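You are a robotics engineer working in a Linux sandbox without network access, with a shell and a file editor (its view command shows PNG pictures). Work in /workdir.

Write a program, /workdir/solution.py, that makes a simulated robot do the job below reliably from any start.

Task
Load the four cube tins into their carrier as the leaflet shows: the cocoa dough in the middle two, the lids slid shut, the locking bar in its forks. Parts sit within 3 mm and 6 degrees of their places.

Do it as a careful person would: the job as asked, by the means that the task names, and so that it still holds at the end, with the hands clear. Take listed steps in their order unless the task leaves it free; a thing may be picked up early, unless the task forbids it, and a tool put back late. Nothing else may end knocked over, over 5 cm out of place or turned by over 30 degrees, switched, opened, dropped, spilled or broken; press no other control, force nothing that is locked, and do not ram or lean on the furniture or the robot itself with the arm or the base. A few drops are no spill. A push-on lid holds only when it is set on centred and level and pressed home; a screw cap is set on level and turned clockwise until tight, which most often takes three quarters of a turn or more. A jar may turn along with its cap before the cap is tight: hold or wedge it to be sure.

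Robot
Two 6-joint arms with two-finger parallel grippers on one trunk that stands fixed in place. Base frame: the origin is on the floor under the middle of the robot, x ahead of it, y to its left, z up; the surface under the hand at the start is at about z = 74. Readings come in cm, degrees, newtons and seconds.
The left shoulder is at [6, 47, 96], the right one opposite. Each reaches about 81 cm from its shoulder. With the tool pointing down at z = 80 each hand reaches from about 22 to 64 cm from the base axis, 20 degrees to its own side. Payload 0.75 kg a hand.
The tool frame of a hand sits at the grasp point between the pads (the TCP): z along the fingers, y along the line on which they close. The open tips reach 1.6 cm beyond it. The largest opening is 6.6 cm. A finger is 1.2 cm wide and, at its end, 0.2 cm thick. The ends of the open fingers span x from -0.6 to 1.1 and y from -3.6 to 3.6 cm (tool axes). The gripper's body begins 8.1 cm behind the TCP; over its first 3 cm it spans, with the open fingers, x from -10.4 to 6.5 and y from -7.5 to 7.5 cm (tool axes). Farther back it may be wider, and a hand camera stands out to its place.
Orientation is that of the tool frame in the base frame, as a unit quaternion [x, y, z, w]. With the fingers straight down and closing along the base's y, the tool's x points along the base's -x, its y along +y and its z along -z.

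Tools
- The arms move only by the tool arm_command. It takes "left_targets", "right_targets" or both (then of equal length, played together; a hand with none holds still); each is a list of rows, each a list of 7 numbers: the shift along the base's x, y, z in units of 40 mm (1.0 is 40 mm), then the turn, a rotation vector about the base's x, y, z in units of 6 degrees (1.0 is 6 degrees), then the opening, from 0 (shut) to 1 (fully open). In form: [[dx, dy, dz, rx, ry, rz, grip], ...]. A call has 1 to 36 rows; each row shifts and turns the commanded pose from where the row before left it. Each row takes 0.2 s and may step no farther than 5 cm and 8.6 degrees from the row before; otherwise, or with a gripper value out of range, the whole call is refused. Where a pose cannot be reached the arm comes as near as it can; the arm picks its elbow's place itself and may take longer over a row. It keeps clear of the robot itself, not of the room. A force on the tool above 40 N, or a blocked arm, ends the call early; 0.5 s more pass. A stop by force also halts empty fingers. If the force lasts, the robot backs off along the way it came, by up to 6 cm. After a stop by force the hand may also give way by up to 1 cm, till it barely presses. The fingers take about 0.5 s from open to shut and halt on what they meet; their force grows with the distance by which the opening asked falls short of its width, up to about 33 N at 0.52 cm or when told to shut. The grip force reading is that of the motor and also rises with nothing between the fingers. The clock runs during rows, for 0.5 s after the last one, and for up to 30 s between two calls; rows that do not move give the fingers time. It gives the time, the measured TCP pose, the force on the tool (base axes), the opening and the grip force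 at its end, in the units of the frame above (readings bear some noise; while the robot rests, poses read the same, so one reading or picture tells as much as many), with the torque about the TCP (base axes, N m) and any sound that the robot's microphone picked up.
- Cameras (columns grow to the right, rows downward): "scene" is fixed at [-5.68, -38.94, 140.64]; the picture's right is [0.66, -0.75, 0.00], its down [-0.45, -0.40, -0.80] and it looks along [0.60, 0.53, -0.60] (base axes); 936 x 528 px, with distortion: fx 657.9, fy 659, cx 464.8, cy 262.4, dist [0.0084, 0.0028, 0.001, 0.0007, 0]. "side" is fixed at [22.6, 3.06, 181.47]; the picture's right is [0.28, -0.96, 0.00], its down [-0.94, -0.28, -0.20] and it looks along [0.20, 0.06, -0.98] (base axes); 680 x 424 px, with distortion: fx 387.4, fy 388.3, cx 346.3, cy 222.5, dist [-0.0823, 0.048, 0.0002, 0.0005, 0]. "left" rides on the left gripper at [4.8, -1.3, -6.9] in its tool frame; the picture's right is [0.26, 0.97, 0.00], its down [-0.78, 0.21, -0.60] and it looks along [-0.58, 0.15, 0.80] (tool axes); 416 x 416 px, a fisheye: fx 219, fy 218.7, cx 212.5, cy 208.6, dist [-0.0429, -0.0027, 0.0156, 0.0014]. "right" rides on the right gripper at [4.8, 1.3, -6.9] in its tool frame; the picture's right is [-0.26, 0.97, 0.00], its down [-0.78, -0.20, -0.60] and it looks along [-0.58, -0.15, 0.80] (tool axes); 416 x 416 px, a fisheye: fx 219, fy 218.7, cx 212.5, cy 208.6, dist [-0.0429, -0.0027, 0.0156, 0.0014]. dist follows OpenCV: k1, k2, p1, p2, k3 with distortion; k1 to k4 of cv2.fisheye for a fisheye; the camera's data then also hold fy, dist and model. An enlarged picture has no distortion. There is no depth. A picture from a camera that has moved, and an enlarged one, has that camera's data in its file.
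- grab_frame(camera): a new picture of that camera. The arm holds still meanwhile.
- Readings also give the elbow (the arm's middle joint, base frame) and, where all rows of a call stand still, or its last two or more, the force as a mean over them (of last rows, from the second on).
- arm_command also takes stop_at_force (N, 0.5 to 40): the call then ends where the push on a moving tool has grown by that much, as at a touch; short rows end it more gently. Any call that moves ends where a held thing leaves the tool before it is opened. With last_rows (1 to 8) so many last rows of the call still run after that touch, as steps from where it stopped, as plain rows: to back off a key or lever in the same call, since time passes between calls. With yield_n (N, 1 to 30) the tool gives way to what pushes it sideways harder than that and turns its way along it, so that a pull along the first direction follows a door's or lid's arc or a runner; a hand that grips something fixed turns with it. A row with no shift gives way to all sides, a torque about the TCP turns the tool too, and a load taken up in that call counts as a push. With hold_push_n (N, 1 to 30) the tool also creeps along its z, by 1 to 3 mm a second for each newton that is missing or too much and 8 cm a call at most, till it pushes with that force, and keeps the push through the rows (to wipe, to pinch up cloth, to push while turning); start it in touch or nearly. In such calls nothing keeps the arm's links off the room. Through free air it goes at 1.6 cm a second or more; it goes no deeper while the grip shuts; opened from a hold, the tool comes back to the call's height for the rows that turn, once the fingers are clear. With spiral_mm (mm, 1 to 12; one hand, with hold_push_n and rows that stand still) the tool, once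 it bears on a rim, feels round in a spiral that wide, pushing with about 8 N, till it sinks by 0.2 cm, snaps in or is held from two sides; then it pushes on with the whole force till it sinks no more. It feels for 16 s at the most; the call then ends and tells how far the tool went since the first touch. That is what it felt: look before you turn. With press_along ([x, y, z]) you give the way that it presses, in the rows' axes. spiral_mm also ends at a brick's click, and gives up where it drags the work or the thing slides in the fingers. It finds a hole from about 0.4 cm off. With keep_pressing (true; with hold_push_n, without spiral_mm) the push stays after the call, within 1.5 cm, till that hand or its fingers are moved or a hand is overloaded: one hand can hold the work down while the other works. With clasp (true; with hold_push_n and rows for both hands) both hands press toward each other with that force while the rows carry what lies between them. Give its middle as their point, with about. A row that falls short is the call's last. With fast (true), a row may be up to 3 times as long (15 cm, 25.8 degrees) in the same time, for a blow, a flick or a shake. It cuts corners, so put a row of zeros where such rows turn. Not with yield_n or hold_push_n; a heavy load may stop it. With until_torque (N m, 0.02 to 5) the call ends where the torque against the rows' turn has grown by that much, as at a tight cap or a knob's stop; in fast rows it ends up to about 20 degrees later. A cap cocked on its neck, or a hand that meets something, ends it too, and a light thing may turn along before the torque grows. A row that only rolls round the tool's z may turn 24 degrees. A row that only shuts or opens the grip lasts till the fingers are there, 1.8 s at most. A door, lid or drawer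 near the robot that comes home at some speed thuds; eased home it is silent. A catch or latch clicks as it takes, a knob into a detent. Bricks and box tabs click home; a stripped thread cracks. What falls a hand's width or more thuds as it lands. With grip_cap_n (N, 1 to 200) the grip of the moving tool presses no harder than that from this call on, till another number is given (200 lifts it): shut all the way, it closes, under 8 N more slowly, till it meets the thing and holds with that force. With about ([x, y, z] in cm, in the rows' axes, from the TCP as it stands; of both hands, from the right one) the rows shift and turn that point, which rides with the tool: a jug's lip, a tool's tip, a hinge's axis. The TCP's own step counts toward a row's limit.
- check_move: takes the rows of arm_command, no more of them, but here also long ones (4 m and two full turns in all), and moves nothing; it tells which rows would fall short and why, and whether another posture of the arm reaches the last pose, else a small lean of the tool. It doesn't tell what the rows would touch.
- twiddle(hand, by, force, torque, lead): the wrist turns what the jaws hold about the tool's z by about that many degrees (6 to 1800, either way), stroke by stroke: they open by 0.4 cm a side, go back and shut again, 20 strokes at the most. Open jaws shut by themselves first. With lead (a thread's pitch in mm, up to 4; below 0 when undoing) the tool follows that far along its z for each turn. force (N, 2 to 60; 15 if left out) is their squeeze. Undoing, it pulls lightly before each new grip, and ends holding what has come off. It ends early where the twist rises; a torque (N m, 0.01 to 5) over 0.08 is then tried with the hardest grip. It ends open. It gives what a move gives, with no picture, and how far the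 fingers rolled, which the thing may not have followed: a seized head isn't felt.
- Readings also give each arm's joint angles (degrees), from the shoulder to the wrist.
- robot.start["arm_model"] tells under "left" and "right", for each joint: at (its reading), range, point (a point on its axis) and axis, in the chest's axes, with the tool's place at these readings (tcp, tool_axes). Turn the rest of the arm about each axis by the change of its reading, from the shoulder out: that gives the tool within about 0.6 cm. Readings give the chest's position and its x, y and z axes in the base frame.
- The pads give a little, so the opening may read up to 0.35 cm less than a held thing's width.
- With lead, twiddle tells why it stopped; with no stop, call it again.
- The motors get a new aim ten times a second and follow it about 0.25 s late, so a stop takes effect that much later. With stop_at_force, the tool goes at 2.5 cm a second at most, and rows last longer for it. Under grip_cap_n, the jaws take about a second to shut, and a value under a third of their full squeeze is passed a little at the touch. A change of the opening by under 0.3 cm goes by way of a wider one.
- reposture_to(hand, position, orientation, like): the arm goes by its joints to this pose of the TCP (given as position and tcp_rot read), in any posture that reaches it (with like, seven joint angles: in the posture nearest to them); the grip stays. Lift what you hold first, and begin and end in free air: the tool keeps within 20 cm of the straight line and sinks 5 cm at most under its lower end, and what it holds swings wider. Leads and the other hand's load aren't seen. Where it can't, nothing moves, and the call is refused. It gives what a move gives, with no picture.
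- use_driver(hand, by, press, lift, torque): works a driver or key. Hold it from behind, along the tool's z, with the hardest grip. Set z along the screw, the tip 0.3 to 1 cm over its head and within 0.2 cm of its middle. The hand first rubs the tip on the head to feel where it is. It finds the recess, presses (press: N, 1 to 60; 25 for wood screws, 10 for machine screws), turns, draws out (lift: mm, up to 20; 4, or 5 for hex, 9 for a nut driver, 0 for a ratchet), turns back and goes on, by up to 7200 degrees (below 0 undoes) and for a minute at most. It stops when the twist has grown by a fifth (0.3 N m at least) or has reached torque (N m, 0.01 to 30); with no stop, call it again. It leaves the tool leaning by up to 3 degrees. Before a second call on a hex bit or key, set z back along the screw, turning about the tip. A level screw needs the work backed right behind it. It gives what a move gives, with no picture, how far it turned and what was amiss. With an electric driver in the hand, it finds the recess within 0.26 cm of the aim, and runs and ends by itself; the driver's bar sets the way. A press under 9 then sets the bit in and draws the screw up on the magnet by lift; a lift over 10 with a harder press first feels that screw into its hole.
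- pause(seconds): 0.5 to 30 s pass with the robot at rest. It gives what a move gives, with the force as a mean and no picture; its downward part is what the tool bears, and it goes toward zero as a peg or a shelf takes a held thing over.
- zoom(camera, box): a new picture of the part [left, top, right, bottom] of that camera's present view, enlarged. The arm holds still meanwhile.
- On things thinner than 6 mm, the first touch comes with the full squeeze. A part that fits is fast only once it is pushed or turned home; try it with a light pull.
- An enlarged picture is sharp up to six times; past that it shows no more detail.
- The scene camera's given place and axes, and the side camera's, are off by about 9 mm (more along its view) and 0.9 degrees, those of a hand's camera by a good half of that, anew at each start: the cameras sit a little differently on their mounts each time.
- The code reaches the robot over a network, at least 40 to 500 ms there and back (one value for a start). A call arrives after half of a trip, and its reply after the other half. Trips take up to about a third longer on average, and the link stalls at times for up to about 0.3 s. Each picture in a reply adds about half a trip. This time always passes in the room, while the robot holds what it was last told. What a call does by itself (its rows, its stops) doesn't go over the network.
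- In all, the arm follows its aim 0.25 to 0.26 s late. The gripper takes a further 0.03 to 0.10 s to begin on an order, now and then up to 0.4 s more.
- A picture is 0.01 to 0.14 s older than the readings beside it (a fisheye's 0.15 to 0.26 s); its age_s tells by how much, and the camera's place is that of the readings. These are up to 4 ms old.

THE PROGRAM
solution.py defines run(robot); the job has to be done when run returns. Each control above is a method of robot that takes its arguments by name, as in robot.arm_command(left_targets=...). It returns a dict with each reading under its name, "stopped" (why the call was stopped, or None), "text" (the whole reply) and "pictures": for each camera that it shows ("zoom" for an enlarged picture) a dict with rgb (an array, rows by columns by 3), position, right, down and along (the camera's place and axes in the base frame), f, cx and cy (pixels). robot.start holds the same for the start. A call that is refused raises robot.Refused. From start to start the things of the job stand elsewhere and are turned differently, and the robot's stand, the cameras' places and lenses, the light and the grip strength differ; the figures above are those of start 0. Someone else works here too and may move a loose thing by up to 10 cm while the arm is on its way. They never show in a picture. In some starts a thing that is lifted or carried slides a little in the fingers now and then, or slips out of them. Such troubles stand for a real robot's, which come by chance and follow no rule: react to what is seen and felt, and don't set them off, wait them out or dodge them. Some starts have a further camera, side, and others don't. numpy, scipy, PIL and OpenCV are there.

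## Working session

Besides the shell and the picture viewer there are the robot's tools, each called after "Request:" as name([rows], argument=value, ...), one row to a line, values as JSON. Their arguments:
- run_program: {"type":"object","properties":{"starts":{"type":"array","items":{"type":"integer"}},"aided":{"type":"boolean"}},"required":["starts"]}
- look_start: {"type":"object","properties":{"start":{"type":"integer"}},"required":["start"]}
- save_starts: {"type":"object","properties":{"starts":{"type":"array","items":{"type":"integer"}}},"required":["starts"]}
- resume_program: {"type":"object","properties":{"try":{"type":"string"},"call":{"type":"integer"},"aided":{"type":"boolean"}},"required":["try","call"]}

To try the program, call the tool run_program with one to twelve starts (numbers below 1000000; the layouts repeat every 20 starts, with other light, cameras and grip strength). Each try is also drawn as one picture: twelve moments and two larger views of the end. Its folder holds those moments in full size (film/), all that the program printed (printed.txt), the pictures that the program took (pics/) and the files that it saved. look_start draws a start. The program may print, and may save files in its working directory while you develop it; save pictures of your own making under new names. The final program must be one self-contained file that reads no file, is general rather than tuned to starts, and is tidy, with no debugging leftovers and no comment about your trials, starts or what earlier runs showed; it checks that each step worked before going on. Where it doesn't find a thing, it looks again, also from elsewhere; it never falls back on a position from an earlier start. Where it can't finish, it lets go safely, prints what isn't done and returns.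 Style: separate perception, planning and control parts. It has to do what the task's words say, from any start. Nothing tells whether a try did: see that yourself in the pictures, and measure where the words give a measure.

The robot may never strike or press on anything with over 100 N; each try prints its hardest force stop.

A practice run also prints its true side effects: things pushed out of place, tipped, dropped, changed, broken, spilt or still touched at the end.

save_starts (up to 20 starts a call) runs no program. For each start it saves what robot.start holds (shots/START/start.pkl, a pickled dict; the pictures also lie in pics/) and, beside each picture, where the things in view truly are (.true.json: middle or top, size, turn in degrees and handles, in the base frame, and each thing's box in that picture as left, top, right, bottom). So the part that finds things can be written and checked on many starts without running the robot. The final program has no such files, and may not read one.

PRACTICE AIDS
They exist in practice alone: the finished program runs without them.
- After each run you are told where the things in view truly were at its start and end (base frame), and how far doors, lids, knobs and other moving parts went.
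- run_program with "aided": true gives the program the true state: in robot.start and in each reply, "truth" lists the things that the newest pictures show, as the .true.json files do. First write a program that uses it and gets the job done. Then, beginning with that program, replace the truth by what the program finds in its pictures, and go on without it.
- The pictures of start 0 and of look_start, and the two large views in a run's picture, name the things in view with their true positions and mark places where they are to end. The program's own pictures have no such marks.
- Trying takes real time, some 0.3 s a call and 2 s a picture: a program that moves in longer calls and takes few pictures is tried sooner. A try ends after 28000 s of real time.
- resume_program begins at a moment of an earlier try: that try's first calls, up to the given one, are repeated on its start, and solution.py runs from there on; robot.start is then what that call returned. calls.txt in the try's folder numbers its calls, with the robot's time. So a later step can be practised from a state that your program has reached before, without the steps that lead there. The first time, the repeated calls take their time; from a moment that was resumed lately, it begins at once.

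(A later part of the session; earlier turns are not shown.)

```bash
cd /workdir && ls && wc -l src/*.py && cat build.sh && cat src/e_job.py
```

```text
__pycache__
build.sh
dev.py
dr
e1.py
ed.py
err_031_start12.pkl
err_031_start15.pkl
err_031_start16.pkl
err_031_start9.pkl
exp7.py
exp8.py
exp9.py
fin
hook.py
lg
lib.py
m_new.txt
m_old.txt
mont.py
old
pics
runs
sb
shapefit.py
shots
sm
solution.py
src
src_028
src_032
src_038
src_041
src_046
start0
survey.pkl
sv
t10.py
t11.py
t12.py
t13.py
t14.py
t15.py
t16.py
t17.py
t18.py
t20.py
t21.py
t22.py
t23.py
t24.py
t25.py
t26.py
t27.py
t28.py
t29.py
t30.py
t31.py
t32.py
t33.py
t34.py
t35.py
t36.py
t40.py
t41.py
t42.py
t43.py
t44.py
t45.py
t46.py
t47.py
t50.py
t51.py
t52.py
t53.py
t54.py
t55.py
t56.py
t57.py
t58.py
t60.py
t61.py
t62.py
t63.py
t64.py
t65.py
t66.py
t67.py
t68.py
t69.py
t70.py
t71.py
t72.py
t73.py
t74.py
t75.py
t76.py
tp.py
tr.py
v.py
   224 src/a_geom.py
   249 src/b1_shape.py
   175 src/b2_parts.py
   260 src/b3_sight.py
   218 src/b4_survey.py
   332 src/c_plan.py
   163 src/d1_arm.py
   268 src/d2_hand.py
   331 src/e_job.py
  2220 total
#!/bin/bash
# build.sh LAST RESUME FIRST
cd /workdir; cat src/*.py > solution.py
if [ "$1" != final ]; then printf "\nLAST=${1:-99}\nRESUME='/workdir/runs/$2'\nFIRST=${3:-0}\nMORE=${MORE:-1300}\nINJECT=dict(${INJ:-most=0})\n" >> solution.py; cat hook.py >> solution.py; fi
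python3 -c "exec(open('solution.py').read())"


# ============================================================================
# The job
# ============================================================================

LOOKOUTS = {"left": [([39, 44, 97], 0, 5), ([56, 44, 97], 0, 10), ([58, 27, 94], -12, 18), ([56, 10, 94], -12, 27),
                     ([39, 16, 97], -12, 8)],
            "right": [([55, -9, 96], 20, 20), ([39, -9, 97], 15, 8)]}
HANDOVER = pose([46, 1, TABLE_Z + 16], rot_z(85) @ rot_x(15) @ rot_y(135))
ORDER = (TIN,) * 4 + ROLLS + (LID,) * 4 + (BAR,)
PATIENCE = 30  # steps and setbacks in a row that bring no further part in


class Job:
    def __init__(self, robot):
        self.world = World()
        self.left, self.right = (Hand(robot, side, self.world) for side in ("left", "right"))
        self.tours, self.surveyed = 0, False
        self.drawn_from, self.jolted = [], []

    def tour(self, hand):
        """Pictures of the table from above, each time from slightly other places."""
        sights, aside = [], rot_z(137 * self.tours) @ [2.5 * min(self.tours, 1), 0, 0]
        for position, heading, tilt in LOOKOUTS[hand.side]:
            hand.arrive(pose(position + aside, tool_rotation(heading, tilt)))
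            sights.append(hand.look())
        hand.move(REST[hand.side], pace=4.0)
        return sights

    def survey(self):
        left, right = self.tour(self.left), self.tour(self.right)
        self.tours += 1
        if not self.world.anchor(left):
            raise Setback("the carrier is not seen")
        self.world.align(self.world.spot_carrier(right))
        self.left.calibrate(left)
        self.right.calibrate(right)
        guesses = self.world.take_stock(left + right)
        if len(self.world.loaded) < len(ORDER):
            kind, base, seat = self.next_seat()
            guesses.append(Part(kind, base.frame @ seat))
        for guess in guesses:
            if guess.kind in self.world.missing():
                hand = self.left if abreast(guess.middle, self.left.kinematics.shoulder) < 66 or guess.middle[1] > 0 else self.right
                self.world.add_stray(guess, hand.look_round(guess.middle))
                hand.travel(REST[hand.side])
        self.world.map_room(left + right)

    def start_afresh(self):
        self.right.withdraw()
        self.left.withdraw()
        self.survey()
        if self.world.missing():
            self.survey()
        self.surveyed = True

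    def next_seat(self):
        """The kind of part that goes in next, what it goes onto, and where on that."""
        done = len(self.world.loaded)
        kind = ORDER[done]
        if kind in (TIN, BAR):
            return kind, self.world.carrier, POCKETS[done] if kind is TIN else BAR_SEAT
        return kind, self.world.loaded[done % 4], LID_SHUT if kind is LID else ROLL_SEAT

    def seat(self, gap, away=(0, 0, 4.0)):
        self.world.fit_in(self.left.load, *self.next_seat()[1:])
        self.left.let_go(gap, away)

    def load_tin(self, tin, grasp):
        hand, (_, carrier, pocket) = self.left, self.next_seat()
        hand.pick(tin, grasp)
        hand.lower(carrier, lambda: clear_of(hand.placing(carrier.frame @ pocket), TIN_RELEASE, carrier),
                   POCKET_TOP + 0.3, 0.25, 0.45)
        self.seat(0.8)

    def load_roll(self, roll, grasp):
        hand, tin = self.left, self.next_seat()[1]
        hand.pick(roll, grasp)
        hand.lower(tin, lambda: clear_of(hand.placing(tin.frame @ ROLL_SEAT), ROLL_RELEASE, tin),
                   TIN_HEIGHT - 0.7, 0.12, 0.6, ROLL_LANDING)
        self.seat(0.55, OVER_ROLL)

    def close_tin(self, lid, grasp):
        hand, tin = self.left, self.next_seat()[1]

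        def slid(back, up=0.0):
            return hand.placing(tin.frame @ pose([-back, 0, up]) @ LID_SHUT)

        hand.pick(lid, grasp)
        hand.line_up(tin, lambda: slid(6.0, 0.8), 0.14, (1, 0, -1))
        hand.way_out = [slid(6.0)]
        for back, up in ((5.2, -0.05), (4.0, -0.05), (1.5, 0), (-0.25, 0)):
            hand.move(slid(back, up), pace=0.4, learn=0)
            hand.track(tin)
        lid.put(hand.tool @ hand.hold)
        if not lies_in(lid, tin.frame @ LID_SHUT):
            raise Setback("the lid does not run on its tin's rim")
        self.seat(2.0)

    def inspect(self, part):
        """How far a part that has been put in lies from its seat; None if it is not seen there."""
        sights = self.right.watch(self.left) if part.kind is BAR else [self.left.track(part)]
        if part.kind in ROLLS:
            part.base.local = part.base.seat
            self.world.measure(part.base, TIN_PLAY, sights)
        if part.kind is BAR:
            self.jolted = self.world.jolted_lids(sights)
        return self.world.measure(part, SEAT_SPREADS[part.kind], sights)

    def prove(self, part):
        """Look whether the part that went in last sits right, and mend it if not."""
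        post = self.left.eased(tool_at(part.middle + [-1, 0, 8], tool_rotation(-15, 28)))
        if part.kind is not BAR and apart(self.left.tool, post)[0] > 7:
            self.left.travel(post)
        for attempt in range(6):
            miss = self.inspect(part)
            log("CONFIRM", part.kind.name, miss)
            if miss is None:
                break
            if sits_right(part.kind, miss / (1 + 0.08 * attempt)):
                part.local, part.sound = part.seat, True
                return
            if part.kind in ROLLS:
                self.centre_roll(part)
            elif part.kind is LID and miss[2] < 0.25:
                self.left.slide(part, sliding_grasps(self.left, part.base)[0], pose([0.3 - miss[0], 0, 0]))
            else:
                break
        self.world.take_out(part)
        raise Setback(f"the {part.kind.name} does not sit right")

    def centre_roll(self, roll):
        """Draw a roll to the middle of its tin with the shut fingertips on the trailing side of its top."""
        hand, tin, miss = self.left, roll.base, roll.local[:2, 3]
        rotation = hand.eased(tool_at(roll.middle + [1.5, 0, 2], tool_rotation(-30, 15)))[:3, :3]
        hand.press_on(roll, np.r_[0.6 * unit(miss), ROLL_HEIGHT], rotation)
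        for share in (0.8, 0.7, 0.7):
            hand.drag(-share * tin.frame[:3, :2] @ miss[:2])
            before, miss = np.linalg.norm(miss[:2]), self.inspect(roll)
            log("  drag", miss)
            if miss is None or not 0.14 < np.linalg.norm(miss[:2]) < before + 0.05:
                break
        roll.local = roll.seat
        hand.move(raised(hand.tool, 2.5), shifted(hand.tool, OVER_ROLL), pace=2.6)

    def relay_lid(self, hand, lid, grasp, place):
        self.left.travel(REST["left"])
        hand.pick(lid, grasp)
        hand.set_down(place)
        hand.track(lid)
        lid.sound = True
        hand.travel(REST[hand.side])

    def turn_over(self, part, hand, grasp, place):
        hand.pick(part, grasp)
        hand.set_down(place)
        self.surveyed = False

    def draw_carrier(self, grasp, place):
        carrier, start = self.world.carrier, self.world.carrier.frame
        self.left.slide(carrier, grasp, inverse(start) @ place, 0.2)
        self.drawn_from.append(start)
        self.surveyed = False

    def fetch_bar(self, bar, grasp):
        """Bring the bar out from behind the carrier while that is still empty."""
        hand, carrier = self.left, self.world.carrier
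        hand.pick(bar, grasp)
        over = BAR.resting(np.array([-2, 5, 0]), FORK_TOP + 3, rot_y(BAR.pitch_of(hand.picked_at)))
        hand.travel(carrier.frame @ over @ inverse(hand.hold))
        sight = hand.look()
        if self.world.locate(sight, carrier, Spread(1.0, 1.0, 3.0, 1.5), bar).support < SURE:
            for _, fix in self.world.spot_carrier([sight]):
                carrier.put(fix.frame)
        hand.set_down(choose_bar_place(hand, hand, self.world, bar, grasp))
        hand.track(bar)
        bar.sound, self.surveyed = BAR.pitch_of(bar.frame) == 0, False

    def tow_bar(self, bar, spot, rotation, places):
        """Draw a bar that the fingers cannot get round into the open, with their tips pressed on its end."""
        self.left.press_on(bar, spot, rotation)
        bar.put(places[-2])
        bar.sound = self.surveyed = False
        self.left.wipe(np.diff([apply(place, spot) for place in places], axis=0))

    def stand_bar(self, bar, grasp):
        """Set a flat bar on its edge: the left hand turns it halfway, the right one takes it by its faces and goes on."""
        upright = bar_grasp(0, along=apply(grasp.tool, TIP)[1] - 3.3)
        place = choose_bar_place(self.right, self.left, self.world, bar, upright)
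        self.left.pick(bar, grasp)
        self.left.travel(HANDOVER @ inverse(self.left.hold))
        self.right.take_from(self.left, upright._replace(tool=BAR_FLIP @ upright.tool))
        place = self.right.picked_at = place @ BAR_FLIP
        self.right.set_down(raised(place, -0.4))
        bar.put(place @ BAR_FLIP)
        self.surveyed = False

    def watch_bar(self):
        """How far the held bar's two ends lie from their places."""
        def seen(swing):
            bar.put(hand.tool @ slipped(hand.hold, [0, 0, 0, 0, swing, 0]))
            return gauge(bar, [0.3, 0.8, 0.3, 3, 1.5, 1], sights, self.world.parts(bar))

        hand, bar, sights = self.left, self.left.load, self.right.watch(self.left)
        frame, support = seen(0)
        if support < 0.62:
            frame, support = surest(map(seen, range(-24, 25, 4)))
        if support < 0.53 or hand.width < 0.6 * hand.held_width:
            raise Setback("the bar is not seen in the fingers")
        hand.hold = hand.steady_hold = inverse(hand.tool) @ frame
        return apply(inverse(self.world.carrier.frame @ BAR_SEAT) @ frame, BAR_ENDS) - BAR_ENDS

    def steer_bar(self, ends, within=np.inf, learn=0.7):
        """Move the held bar till its ends lie as given, and tell where they are."""
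        for attempt in range(6):
            goal = self.left.placing(self.world.carrier.frame @ BAR_SEAT @ bar_between(ends))
            self.left.move(clear_of(goal, 1.4, *self.world.loaded), pace=0.3, learn=learn)
            seen = self.watch_bar()
            if (np.abs(seen - ends) < np.multiply(within, 1 + 0.2 * attempt)).all():
                break
        return seen

    def lock(self, bar, grasp):
        """Bring the bar down behind the lids' tabs, set its right end in against the fork's wall, then its left."""
        hand, carrier = self.left, self.world.carrier
        self.right.grip(FULL_WIDTH)
        hand.pick(bar, grasp)
        ends = np.array([[-0.7, 0.4, 5.2], [-0.8, 0.4, 6.6]])
        hand.travel(raised(hand.placing(carrier.frame @ BAR_SEAT @ bar_between(ends)), 1.5))
        hand.track(carrier)
        self.watch_bar()
        self.steer_bar(ends, [0.3, 0.4, 1.0])
        ends[:, 2] = 3.0, 4.4
        self.steer_bar(ends, [0.3, 0.3, 0.5])
        for end, levels in enumerate((((2.7, 4.3), (1.2, 2.8)), ((1.0, 2.6), (1.2, 1.2)))):
            for probe in (-0.05, -0.05, -0.3, 0.15, -0.15):
                ends[end, 0], ends[:, 2] = probe, levels[0]
                self.steer_bar(ends, np.roll([[0.15, 0.25, 0.4], [0.4, 0.25, 0.5]], end, 0), 0.7 - 0.3 * end)
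                ends[:, 2] = levels[1]
                if self.steer_bar(ends, learn=0)[:end + 1, 2].max() < 1.75:
                    break
            else:
                raise Setback("the bar does not go into its forks")
            ends[:, 1] = -0.2
        self.seat(0.9)

    def preparation(self):
        """The step, if any, that had better come before the carrier is full."""
        hand, world = self.left, self.world
        origin = [*self.drawn_from, world.carrier.frame][0]
        if not world.loaded and self.tours < 6 and (choice := choose_carrier_place(hand, world, origin)):
            return self.draw_carrier, *choice
        for bar in world.spare(BAR):
            if not bar_waits_well(hand, world, bar, bar.frame):
                if not world.loaded and (grasp := choose_bar_grasp(hand, world, bar)):
                    return self.fetch_bar, bar, grasp
                if len(world.loaded) <= 4 and (choice := choose_tow(hand, world, bar)):
                    return self.tow_bar, bar, *choice
        return None

    def next_step(self):
        """What to do next: a method and its arguments."""
        hand, world = self.left, self.world
        if not self.surveyed:
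            return (self.start_afresh,)
        if world.loaded and not world.loaded[-1].sound:
            return self.prove, world.loaded[-1]
        if step := self.preparation():
            return step
        kind, base, seat = self.next_seat()
        for part in world.spare(kind):
            if lies_in(part, base.frame @ seat):
                return world.fit_in, part, base, seat
            if kind is BAR and (grasp := choose_bar_grasp(hand, world, part)):
                return self.stand_bar if BAR.pitch_of(part.frame) else self.lock, part, grasp
            if kind is BAR and (choice := choose_tow(hand, world, part)):
                return self.tow_bar, part, *choice
        if kind is TIN and (choice := choose_tin(hand, world, base.frame @ seat)):
            return self.load_tin, *choice
        if kind in ROLLS and (choice := choose_roll(hand, world, kind, base)):
            return self.load_roll, *choice
        if kind is LID and (choice := choose_lid(hand, world, base)):
            return self.close_tin, *choice
        for giver in (self.right, hand):
            if kind is LID and (choice := choose_relay(giver, hand, world, base)):
                return self.relay_lid, giver, *choice
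        for part in world.spare(kind):
            if choice := choose_turn((hand, self.right), world, part):
                return self.turn_over, part, *choice
        raise Setback(f"there is no {kind.name} that the hands can take")

    def work(self):
        """Take step after step till all parts sit right; gives how many do."""
        done = idle = 0
        while done < len(ORDER) and idle < PATIENCE:
            try:
                step, *arguments = self.next_step()
                step(*arguments)
            except Setback as setback:
                log("SETBACK", setback)
                print(f"Setback: {setback}.")
                self.surveyed = False
            sound = sum(part.sound for part in self.world.loaded)
            done, idle = sound, 0 if sound > done else idle + 1
        return done

    def stand_down(self):
        """Leave the hands empty and clear; a load that cannot be put back is given up."""
        for hand in (self.right, self.left):
            for attempt in range(4):
                try:
                    hand.withdraw()
                    break
                except Setback as setback:
                    print(f"Setback: {setback}.")
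                    hand.load = hand.load if attempt < 2 else None


def run(robot):
    job = Job(robot)
    try:
        done = job.work()
    finally:
        job.stand_down()
    if done < len(ORDER):
        print("Not done. Still to go in:", ", ".join(kind.name for kind in ORDER[done:]))
    elif job.jolted:
        print(f"Not done. All parts went in, but {len(job.jolted)} of the lids or their tins no longer sit right.")
    else:
        print("Done: the tins are filled, shut and locked in their carrier.")
```

```bash
cd /workdir && cat src/d2_hand.py src/d1_arm.py
```

```text
REST = {"left": pose([36, 42, 98], tool_rotation(0, 10)), "right": pose([36, -30, 100], tool_rotation(20, 10))}
WATCH_POSTS = pose([-17, -12, 17], tool_rotation(25, 52)), pose([-3.5, -20.5, 17], tool_rotation(70, 38))


class Hand(Arm):
    """An arm with its camera: looks, lines up by sight, picks and lets go.

    load is the part in the fingers and hold its pose in the tool frame; way_out leads out of where the hand is engaged.
    """

    def __init__(self, robot, side, world):
        super().__init__(robot, side)
        self.world = world
        self.load = self.hold = self.steady_hold = self.picked_at = None
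        self.held_width, self.way_out = 0.0, []
        self.mount, self.mount_support = None, -1.0
        self.place_camera(View(robot.start["pictures"][side]))

    def place_camera(self, view):
        """Find where the camera sits on the hand, unless an earlier picture showed that better."""
        mount, support = camera_mount(view, self.kinematics.forward(self.motors), self.width)
        if support > self.mount_support:
            self.mount, self.mount_support = mount, support

    def fingers(self):
        return [(FINGERS[side], pose([0, side * self.width / 2, 0])) for side in (1, -1)]

    def look(self, other=None):
        """Take a picture, and make sure of the load in it. The other hand may be in view."""
        view = View(self.robot.grab_frame(camera=self.side)["pictures"][self.side])
        if self.mount_support < 0.8 and self.width > FULL_WIDTH - 0.2:
            self.place_camera(view)
        sight = Sight(view, self)
        if other:
            sight.screens += [(shape, inverse(sight.camera()) @ other.tool @ frame) for shape, frame in other.fingers()]
        if self.load:
            self.load.put(self.tool @ self.hold)
            self.hold, support, slid = sight.grasped(self.load.kind, self.steady_hold, self.world.around(self.load))
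            if self.width < 0.6 * self.held_width or support < 0.3:
                part, self.load = self.load, None
                raise Setback(f"the {part.kind.name} slipped out of the fingers")
            if slid:
                self.steady_hold = self.hold
            sight.screens.append((self.load.kind.shape, inverse(self.mount) @ self.hold))
        return sight

    def track(self, part):
        """Look at a part and correct where it and the hand are taken to be."""
        sight, part, spread = self.look(), part.root, Spread()
        if part.kind is BAR:  # its edges tell little of the hand's height, and nothing of the place along it
            spread, beside = Spread(y=0.03), self.world.locate(sight, self.world.carrier, Spread(0.8, 0.8, lean=1.5))
            if beside.support > SURE and beside.shown > 0.3:
                sight.error, spread = beside.error, Spread(y=0.03, lean=0.3, height=0.05)
        fix = self.world.locate(sight, part, spread, self.load)
        if fix.support < 1.1 * SURE:
            wider = spread._replace(x=2 * spread.x, y=2 * spread.y, lean=2 * spread.lean)
            fix = max(fix, self.world.locate(sight, part, wider, self.load), key=lambda other: other.support + 0.05 * (other is fix))
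        doubtful = part.kind is CARRIER and fix.support < 1.1 * SURE
        if fix.support < (0.38 if part.kind is BAR else 0.5) or (doubtful and self.world.has_shifted(sight, fix)):
            raise Setback(f"the {part.kind.name} is not where it was")
        part.put(fix.frame)
        self.error = sight.error = fix.error
        return sight

    def look_round(self, point):
        """Pictures of a spot on the table from three sides."""
        heading = angle_about(np.eye(3)[2], np.eye(3)[0], point - self.kinematics.shoulder)
        excess = max(0, abreast(point, self.kinematics.shoulder) - 62)
        over, sights = pose([*point[:2], TABLE_Z + 15], rot_z(heading)) @ pose([-0.6 * excess, 0, 0]), []
        for aside in ([-7, 0, 0], [1, -11, 0], [1, 11, 0]):
            self.travel(over @ pose(aside, tool_rotation(0, 5)))
            sights.append(self.look())
        return sights

    def watch(self, other):
        """Pictures of the other hand's work at the carrier, tied to where that hand takes the carrier to be."""
        carrier, sights = self.world.carrier, []
        for post in sorted((carrier.frame @ post for post in WATCH_POSTS), key=lambda post: apart(post, self.tool)[0]):
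            if apart(post, self.tool)[0] > 3:
                self.travel(post)
            sight = self.look(other)
            fix = max((self.world.locate(sight, carrier, Spread(size, size, 3.0, size + 0.3)) for size in (0.5, 1.2, 2.0)),
                      key=lambda fix: fix.support)
            if fix.support < 0.5:
                raise Setback(f"the {self.side} camera does not see the carrier")
            sight.tie(fix, carrier.frame)
            self.calibrate([sight])
            sights.append(sight)
        return sights

    def placing(self, frame):
        """The tool pose that brings the load to the frame; a load that has swung may be left leaning a little."""
        for lean in range(6):
            tool = frame @ pose(rotation=rotvec(-lean * self.hold[1, :3])) @ inverse(self.hold)
            if self.kinematics.spare_reach(raised(offset(tool, -self.error), 4)) > 0.7:
                return tool
        raise Setback(f"the {self.load.kind.name} has turned too far in the fingers")

    def travel(self, goal):
        """Go to the goal over everything that stands between. A load goes gently and no higher than it must."""
        body = hand_points(self.width)
        if self.load:
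            body = np.vstack([body, apply(self.hold, self.load.kind.shape.middles)])
        parts, gap = self.world.parts(self.load), 1.6 if self.load else 3.5
        path = self.route(self.eased(self.tool), self.eased(goal))
        lack = ndimage.maximum_filter1d([gap - headroom(apply(frame, body), parts, 2.0) for frame in path], 5)
        places = np.array([frame[:2, 3] for frame in path])
        lack = (lack - np.linalg.norm(places[:, None] - places, axis=2)).max(1).clip(0)
        stride = 4 if np.dot(apart(path[0], path[-1]), [1, 0.3]) < 15 else 2
        self.move(*map(raised, path[::stride], lack[::stride]), goal, pace=1.8 if self.load else 4.0)

    def line_up(self, part, aim, within, way=(0, 0, -1)):
        """Bring the tool to the pose that aim() works out anew after each look at the part."""
        part.trusted = False
        self.travel(raised(aim(), 2.5))
        self.track(part)
        for attempt in range(7):
            self.arrive(aim() if attempt else raised(aim(), 0.3), way)
            self.track(part)
            miss = difference(self.tool, self.eased(aim()))
            if np.linalg.norm(miss * [1, 1, 0.3, 0.09, 0.06, 0.06]) < within * (1 + 0.2 * attempt):
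                return
        raise Setback(f"the {self.side} hand does not line up with the {part.kind.name}")

    def lower(self, part, aim, height, within, depth, focus=(0, 0, 0)):
        """Come down on aim() from a height. If that ends off, go up and come down again, allowing for the miss.

        The miss is that of the fingertips, or of the load's point focus.
        """
        self.line_up(part, lambda: raised(aim(), height), 0.18)
        allowance = np.zeros(3)
        for attempt in range(6):
            self.move(shifted(aim(), allowance), pace=0.5, learn=0)
            self.track(part)
            miss = apply(self.tool - aim(), apply(self.hold, focus) if self.load else TIP)
            if np.linalg.norm(miss[:2]) < within * (1 + 0.2 * attempt) and miss[2] < depth * (1 + 0.3 * attempt):
                return
            allowance -= np.clip(miss, -0.3, 0.3) * (0.8 if attempt == 0 else 0.5)
            self.move(raised(self.tool, height - miss[2]), pace=0.8, learn=0)
            self.arrive(shifted(raised(aim(), height), allowance * [1, 1, 0]))
        raise Setback(f"the {self.side} hand does not come down true on the {part.kind.name}")

    def drag(self, shift):
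        """Inch the fingertips sideways while they bear on something, and then take the strain off the arm."""
        start, command = apply(self.tool, TIP), raised(self.command, -0.05)
        for _ in range(20):
            gone = (apply(self.tool, TIP) - start) * [1, 1, 0]
            if (shift - gone) @ unit(shift) < 0.05:
                break
            self._play([shifted(self.command, 0.1 * unit(1.5 * shift - gone))])
        self._play([shifted(command, gone)])

    def wipe(self, steps):
        """Draw the fingertips along the steps while the robot keeps them pressed down, and lift them."""
        shifts = [np.zeros(3)] * 5 + list(np.repeat(steps / 2, 2, axis=0))
        self._send([np.r_[shift, 0, 0, 0] for shift in shifts], hold_push_n=4, press_along=[0, 0, -1])
        self._send([np.r_[0, 0, 0.5, 0, 0, 0]] * 8)
        self.settle()

    def touch_down(self, part, aim):
        """Line up over aim(), and inch down till the hand no longer follows."""
        self.line_up(part, lambda: raised(aim(), 1.3), 0.25)
        heights = [np.inf] * 3
        for _ in range(22):
            self._play([raised(self.command, -0.15)])
            heights.append(self.tool[2, 3] - self.eased(aim())[2, 3])
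            if heights[-1] < 0.9 and heights[-4] - heights[-1] < 0.14:
                return
        raise Setback(f"the fingertips meet nothing at the {part.kind.name}")

    def press_on(self, part, spot, rotation):
        """Bear with the shut fingertips on a spot of a part."""
        self.grip(0)
        self.touch_down(part, lambda: fingertips_on(apply(part.frame, spot), rotation))

    def close_on(self, part, grasp):
        self.move(self.tool, learn=0)
        self.grip(0)
        if not max(grasp.width - 0.6, 0.3 * grasp.width) < self.width < grasp.width + 0.3:
            raise Setback(f"the fingers did not close on the {part.kind.name}")

    def seize(self, part, grasp):
        """Come down round a part and close on it. For a bar flat on the table, the fingertips feel for the table."""
        self.grip(grasp.opening)
        if part.kind is BAR and part.middle[2] < TABLE_Z + BAR_WIDTH:
            self.touch_down(part, lambda: part.frame @ grasp.tool)
        else:
            self.lower(part, lambda: part.frame @ grasp.tool, grasp.depth + 0.5, 0.35, 0.35)
        self.close_on(part, grasp)

    def take_up(self, part, grasp):
        hold = inverse(self.tool) @ part.frame
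        hold[1, 3] -= apply(hold @ grasp.tool, TIP)[1]
        self.load, self.held_width, self.picked_at, self.way_out = part, self.width, part.frame, []
        self.hold = self.steady_hold = hold @ grasp.tipping

    def pick(self, part, grasp):
        part.sound = False
        self.seize(part, grasp)
        self.take_up(part, grasp)
        self.move(raised(self.tool, 2.0), pace=0.8)
        self.look()
        self.steady_hold = self.hold

    def take_from(self, other, grasp):
        """Take over what the other hand holds out."""
        def short_of(back):
            return part.frame @ grasp.tool @ pose([0, 0, -back])

        part = other.load
        other.look()
        part.put(other.tool @ other.hold)
        self.grip(grasp.opening + 1.5)
        self.move(short_of(12), short_of(7))
        self.way_out = [short_of(12)]
        for back in (4.5, 2.5, 1.0):
            self.arrive(short_of(back), self.tool[:3, 2])
            frame, support = gauge(part, [0.8, 0.1, 0.8, 2, 2, 2], [self.look(other)], [])
            if support < 0.4:
                raise Setback(f"the {self.side} camera does not see the {part.kind.name}")
            part.put(frame)
        self.move(short_of(0), pace=0.5, learn=0)
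        self.close_on(part, grasp)
        self.take_up(part, grasp)
        other.load, other.way_out = None, [other.tool @ pose([0, 0, -12])]
        other.withdraw()

    def slide(self, part, grasp, shift, lift=0.0):
        """Draw a part along by the shift, a pose in its own frame."""
        self.seize(part, grasp)
        place = part.frame @ shift
        self.move(raised(place @ inverse(part.frame) @ self.tool, lift), pace=0.3, learn=0)
        part.put(place, part.base)
        self.let_go(1.5, (0, 0, 6.0))

    def let_go(self, gap, away=(0, 0, 4.0)):
        """Open by the gap and withdraw."""
        self.load, self.way_out = None, []
        self.grip(self.width + gap)
        if gap < 0.6 and self.width < self.opening - 0.1:
            self.grip(self.opening - 0.35)
        self.move(raised(self.tool, 2.5), shifted(self.tool, away), pace=0.8)

    def set_down(self, place):
        part = self.load
        self.travel(raised(place @ inverse(self.hold), 2.5))
        self.look()
        self.arrive(raised(place @ inverse(self.hold), 1.2))
        self.move(raised(place @ inverse(self.hold), -0.1), pace=0.5, learn=0)
        part.put(place)
        self.let_go(2.0)

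    def withdraw(self):
        """Put back what the hand holds, and bring it clear."""
        self.settle()
        if self.load:
            self.look()
        elif self.opening < self.width - 0.1:
            self.grip(self.width + (2.0 if self.way_out else 0.8))
        while self.way_out:
            self.move(self.way_out.pop(), pace=0.4, learn=0)
        if self.load:
            self.set_down(choose_parking(self, self.world))
        self.move(raised(self.tool, max(0, TABLE_Z + 14 - self.tool[2, 3])), pace=1.5)
        self.travel(REST[self.side])
        self.grip(FULL_WIDTH)


# ============================================================================
# Control: one arm, steered through its joints' friction
# ============================================================================

class Setback(Exception):
    """A step did not work out; it may be tried again."""


class Arm:
    """Moves a hand to true poses.

    reading is the pose that the motors report, corrected by the joints' offsets; tool is the true pose, which differs
    from it by the error that the camera last showed.
    A joint rests anywhere within a band round its aim, so each aim is led by half of that band.
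    """

    ROW_UNITS = np.array([4, 4, 4, 6, 6, 6])
    BAND = np.array([0.2, 1.6, 0.9, 0.0, 0.0, 0.0])
    RUN_UP = np.array([0.6, 1.0, 0.8, 1.0, 1.0, 1.0])
    OFFSET_SIZES = np.array([0.6, 0.6, 0.6, 2.5, 2.0, 3.0, 0.7, 0.7, 0.3, 0.3, 0.3, 0.5])
    SIGHT_NOISE = np.array([0.2, 0.2, 0.15, 0.4, 0.4, 0.4])

    def __init__(self, robot, side):
        start = robot.start
        self.robot, self.side = robot, side
        self.kinematics = Kinematics(start["arm_model"][side], pose(start["chest position"], np.array(start["chest axes"]).T))
        self.offsets, self.usual_error, self.error, self.lead, self.sag = np.zeros((5, 6))
        self.sightings = []
        self.command = self._read(start)
        self.opening = FULL_WIDTH

    def _read(self, reply):
        key = self.side + "_"
        reported = pose(reply[key + "position"], Rotation.from_quat(reply[key + "tcp_rot"]).as_matrix())
        self.motors = self.kinematics.solve(reported, np.array(reply[key + "joint angles"])[self.kinematics.live])
        self.width = reply[key + "width"]
        return reported

    @property
    def joints(self):
        return self.motors + self.offsets

    @property
    def reading(self):
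        return self.kinematics.forward(self.joints)

    @property
    def tool(self):
        return offset(self.reading, self.error)

    def calibrate(self, sights):
        """Fit the joints' offsets to the hand's poses as seen from the carrier, and correct the other pictures by them."""
        def expected(motors, values):
            return offset(self.kinematics.forward(motors + values[:6]), values[6:])

        def misses(values):
            seen = [difference(tool, expected(motors, values)) / self.SIGHT_NOISE for motors, tool in self.sightings]
            return np.r_[values / self.OFFSET_SIZES, np.ravel(seen)]

        self.sightings = (self.sightings + [(sight.motors, sight.tool) for sight in sights if sight.tied])[:8]
        values = optimize.least_squares(misses, np.zeros(12), loss="soft_l1", f_scale=2).x
        self.offsets, self.usual_error, self.error = values[:6], values[6:], values[6:]
        for sight in sights:
            if not sight.tied:
                sight.error = difference(expected(sight.motors, values), sight.reading)

    def eased(self, goal):
        """The goal, tilted about the fingertips as far as the elbow needs to stay bent."""
        tip = apply(goal, TIP)
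        axis = unit(np.cross(tip - self.kinematics.shoulder, [0, 0, 1]))
        for _ in range(12):
            lack = 1.3 - self.kinematics.spare_reach(offset(goal, -self.error))
            if lack < 0.02:
                return goal
            goal = tool_at(tip, rotvec(3 * min(lack, 3) * axis) @ goal[:3, :3])
        raise Setback(f"the {self.side} arm is too short for a move")

    def reaches(self, goal, spare=1.8):
        """Whether the hand can come down on the pose with the elbow and the wrist both bent."""
        goal = offset(goal, -self.error)
        if self.kinematics.spare_reach(goal) < spare:
            return False
        joints = self.kinematics.follow([raised(goal, height) for height in (0, 8)], np.zeros(6))
        return self.kinematics.at_ease(joints) and (joints[:, 4] > 13).all()

    def faces(self, goal):
        """Whether the hand's camera is on the shoulder's side in that pose, as when the wrist is not twisted."""
        return goal[:3, 1] @ unit(np.cross([0, 0, 1], goal[:3, 3] - self.kinematics.shoulder)) > 0.8

    def route(self, start, end, count=25):
        """Poses from start to end: in a straight line, or by the joints where that would wind up the wrist."""
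        shares = np.linspace(0, 1, count)
        line = [blend(start, end, share) for share in shares]
        joints = self.kinematics.follow([offset(frame, -self.error) for frame in line], self.joints)
        if abs(joints[-1, 3]) < 100 and np.abs(joints[:, 3]).max() < 135 and np.abs(np.diff(joints[:, 3])).max() < 15:
            return line
        last = self.kinematics.solve(offset(end, -self.error))
        return [offset(self.kinematics.forward(joints[0] + share * (last - joints[0])), self.error) for share in shares]

    def _send(self, steps, **manner):
        """Send steps (cm and degrees) as rows; gives the pose that is reported after them."""
        rows = [[*map(float, step / self.ROW_UNITS), self.opening / FULL_WIDTH] for step in steps]
        for first in range(0, len(rows), 36):
            reply = self.robot.arm_command(**{self.side + "_targets": rows[first:first + 36]}, **manner)
            reported = self._read(reply)
            if reply["stopped"]:
                raise Setback(reply["stopped"])
        return reported

    def _play(self, aims):
        """Send the aims as rows, and one more to come to rest."""
        steps = []
        for aim in aims + aims[-1:]:
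            distance, angle = apart(aim, self.command)
            count = int(max(distance / 4.5, angle / 8)) + 1
            steps += [difference(aim, self.command) / count] * count
            self.command = aim
        self._send(steps)

    def settle(self):
        """Take up the commanded pose anew, since a call that was stopped leaves it unknown."""
        self.command = self._send(np.zeros((3, 6)))
        self.lead, self.sag = np.zeros((2, 6))

    def move(self, *goals, pace=2.5, learn=1.0):
        """Go in straight lines through the goals, pace cm a row. learn is how far the move is to teach the sag."""
        aims, last, joints, lead = [], self.reading, self.joints, self.lead
        for goal in goals:
            goal = offset(self.eased(goal), -self.error)
            distance, angle = apart(goal, last)
            swing = np.abs(self.kinematics.solve(goal, joints) - joints)[:3].max()
            count = int(max(distance / pace, angle / min(7.0, 4 * pace), swing / 7)) + 1
            for step in range(1, count + 1):
                wanted = self.kinematics.solve(blend(last, goal, step / count), joints)
                lead = np.clip(lead + (wanted - joints) / 0.15, -1, 1)
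                joints = wanted
                aims.append(offset(self.kinematics.forward(joints - self.offsets + lead * self.BAND / 2), -self.sag))
            last = goal
        self._play(aims)
        self.lead = lead
        distance, angle = apart(self.reading, last)
        if distance > 4 or angle > 8:
            raise Setback(f"the {self.side} hand did not get where it was sent")
        sag = difference(self.kinematics.forward(self.motors + lead * self.BAND / 2), self.command)
        self.sag = self.sag + learn * (sag - self.sag)

    def arrive(self, goal, way=(0, 0, -1)):
        """Reach the goal with a slow run-up of every joint, so that each trails as it will on the way onward."""
        goal = self.eased(goal)
        end = offset(goal, -self.error)
        joints = self.kinematics.solve(end, self.joints)
        back = joints - self.kinematics.solve(shifted(end, 0.8 * unit(way)), joints)
        back = np.sign(back + [0.1, -0.3, 0, 0.1, 0.1, 0.1]) * np.clip(np.abs(back), self.RUN_UP, 2.0)
        start = offset(self.kinematics.forward(joints + back), self.error)
        distance = apart(self.tool, goal)[0]
        self.move(start, *(blend(start, goal, share) for share in np.linspace(0, 1, 7)),
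                  pace=max(0.8, distance / 8), learn=0.6 if distance < 1 else 1.0)

    def grip(self, opening):
        self.opening = float(np.clip(opening, 0, FULL_WIDTH))
        self._play([self.command])
```

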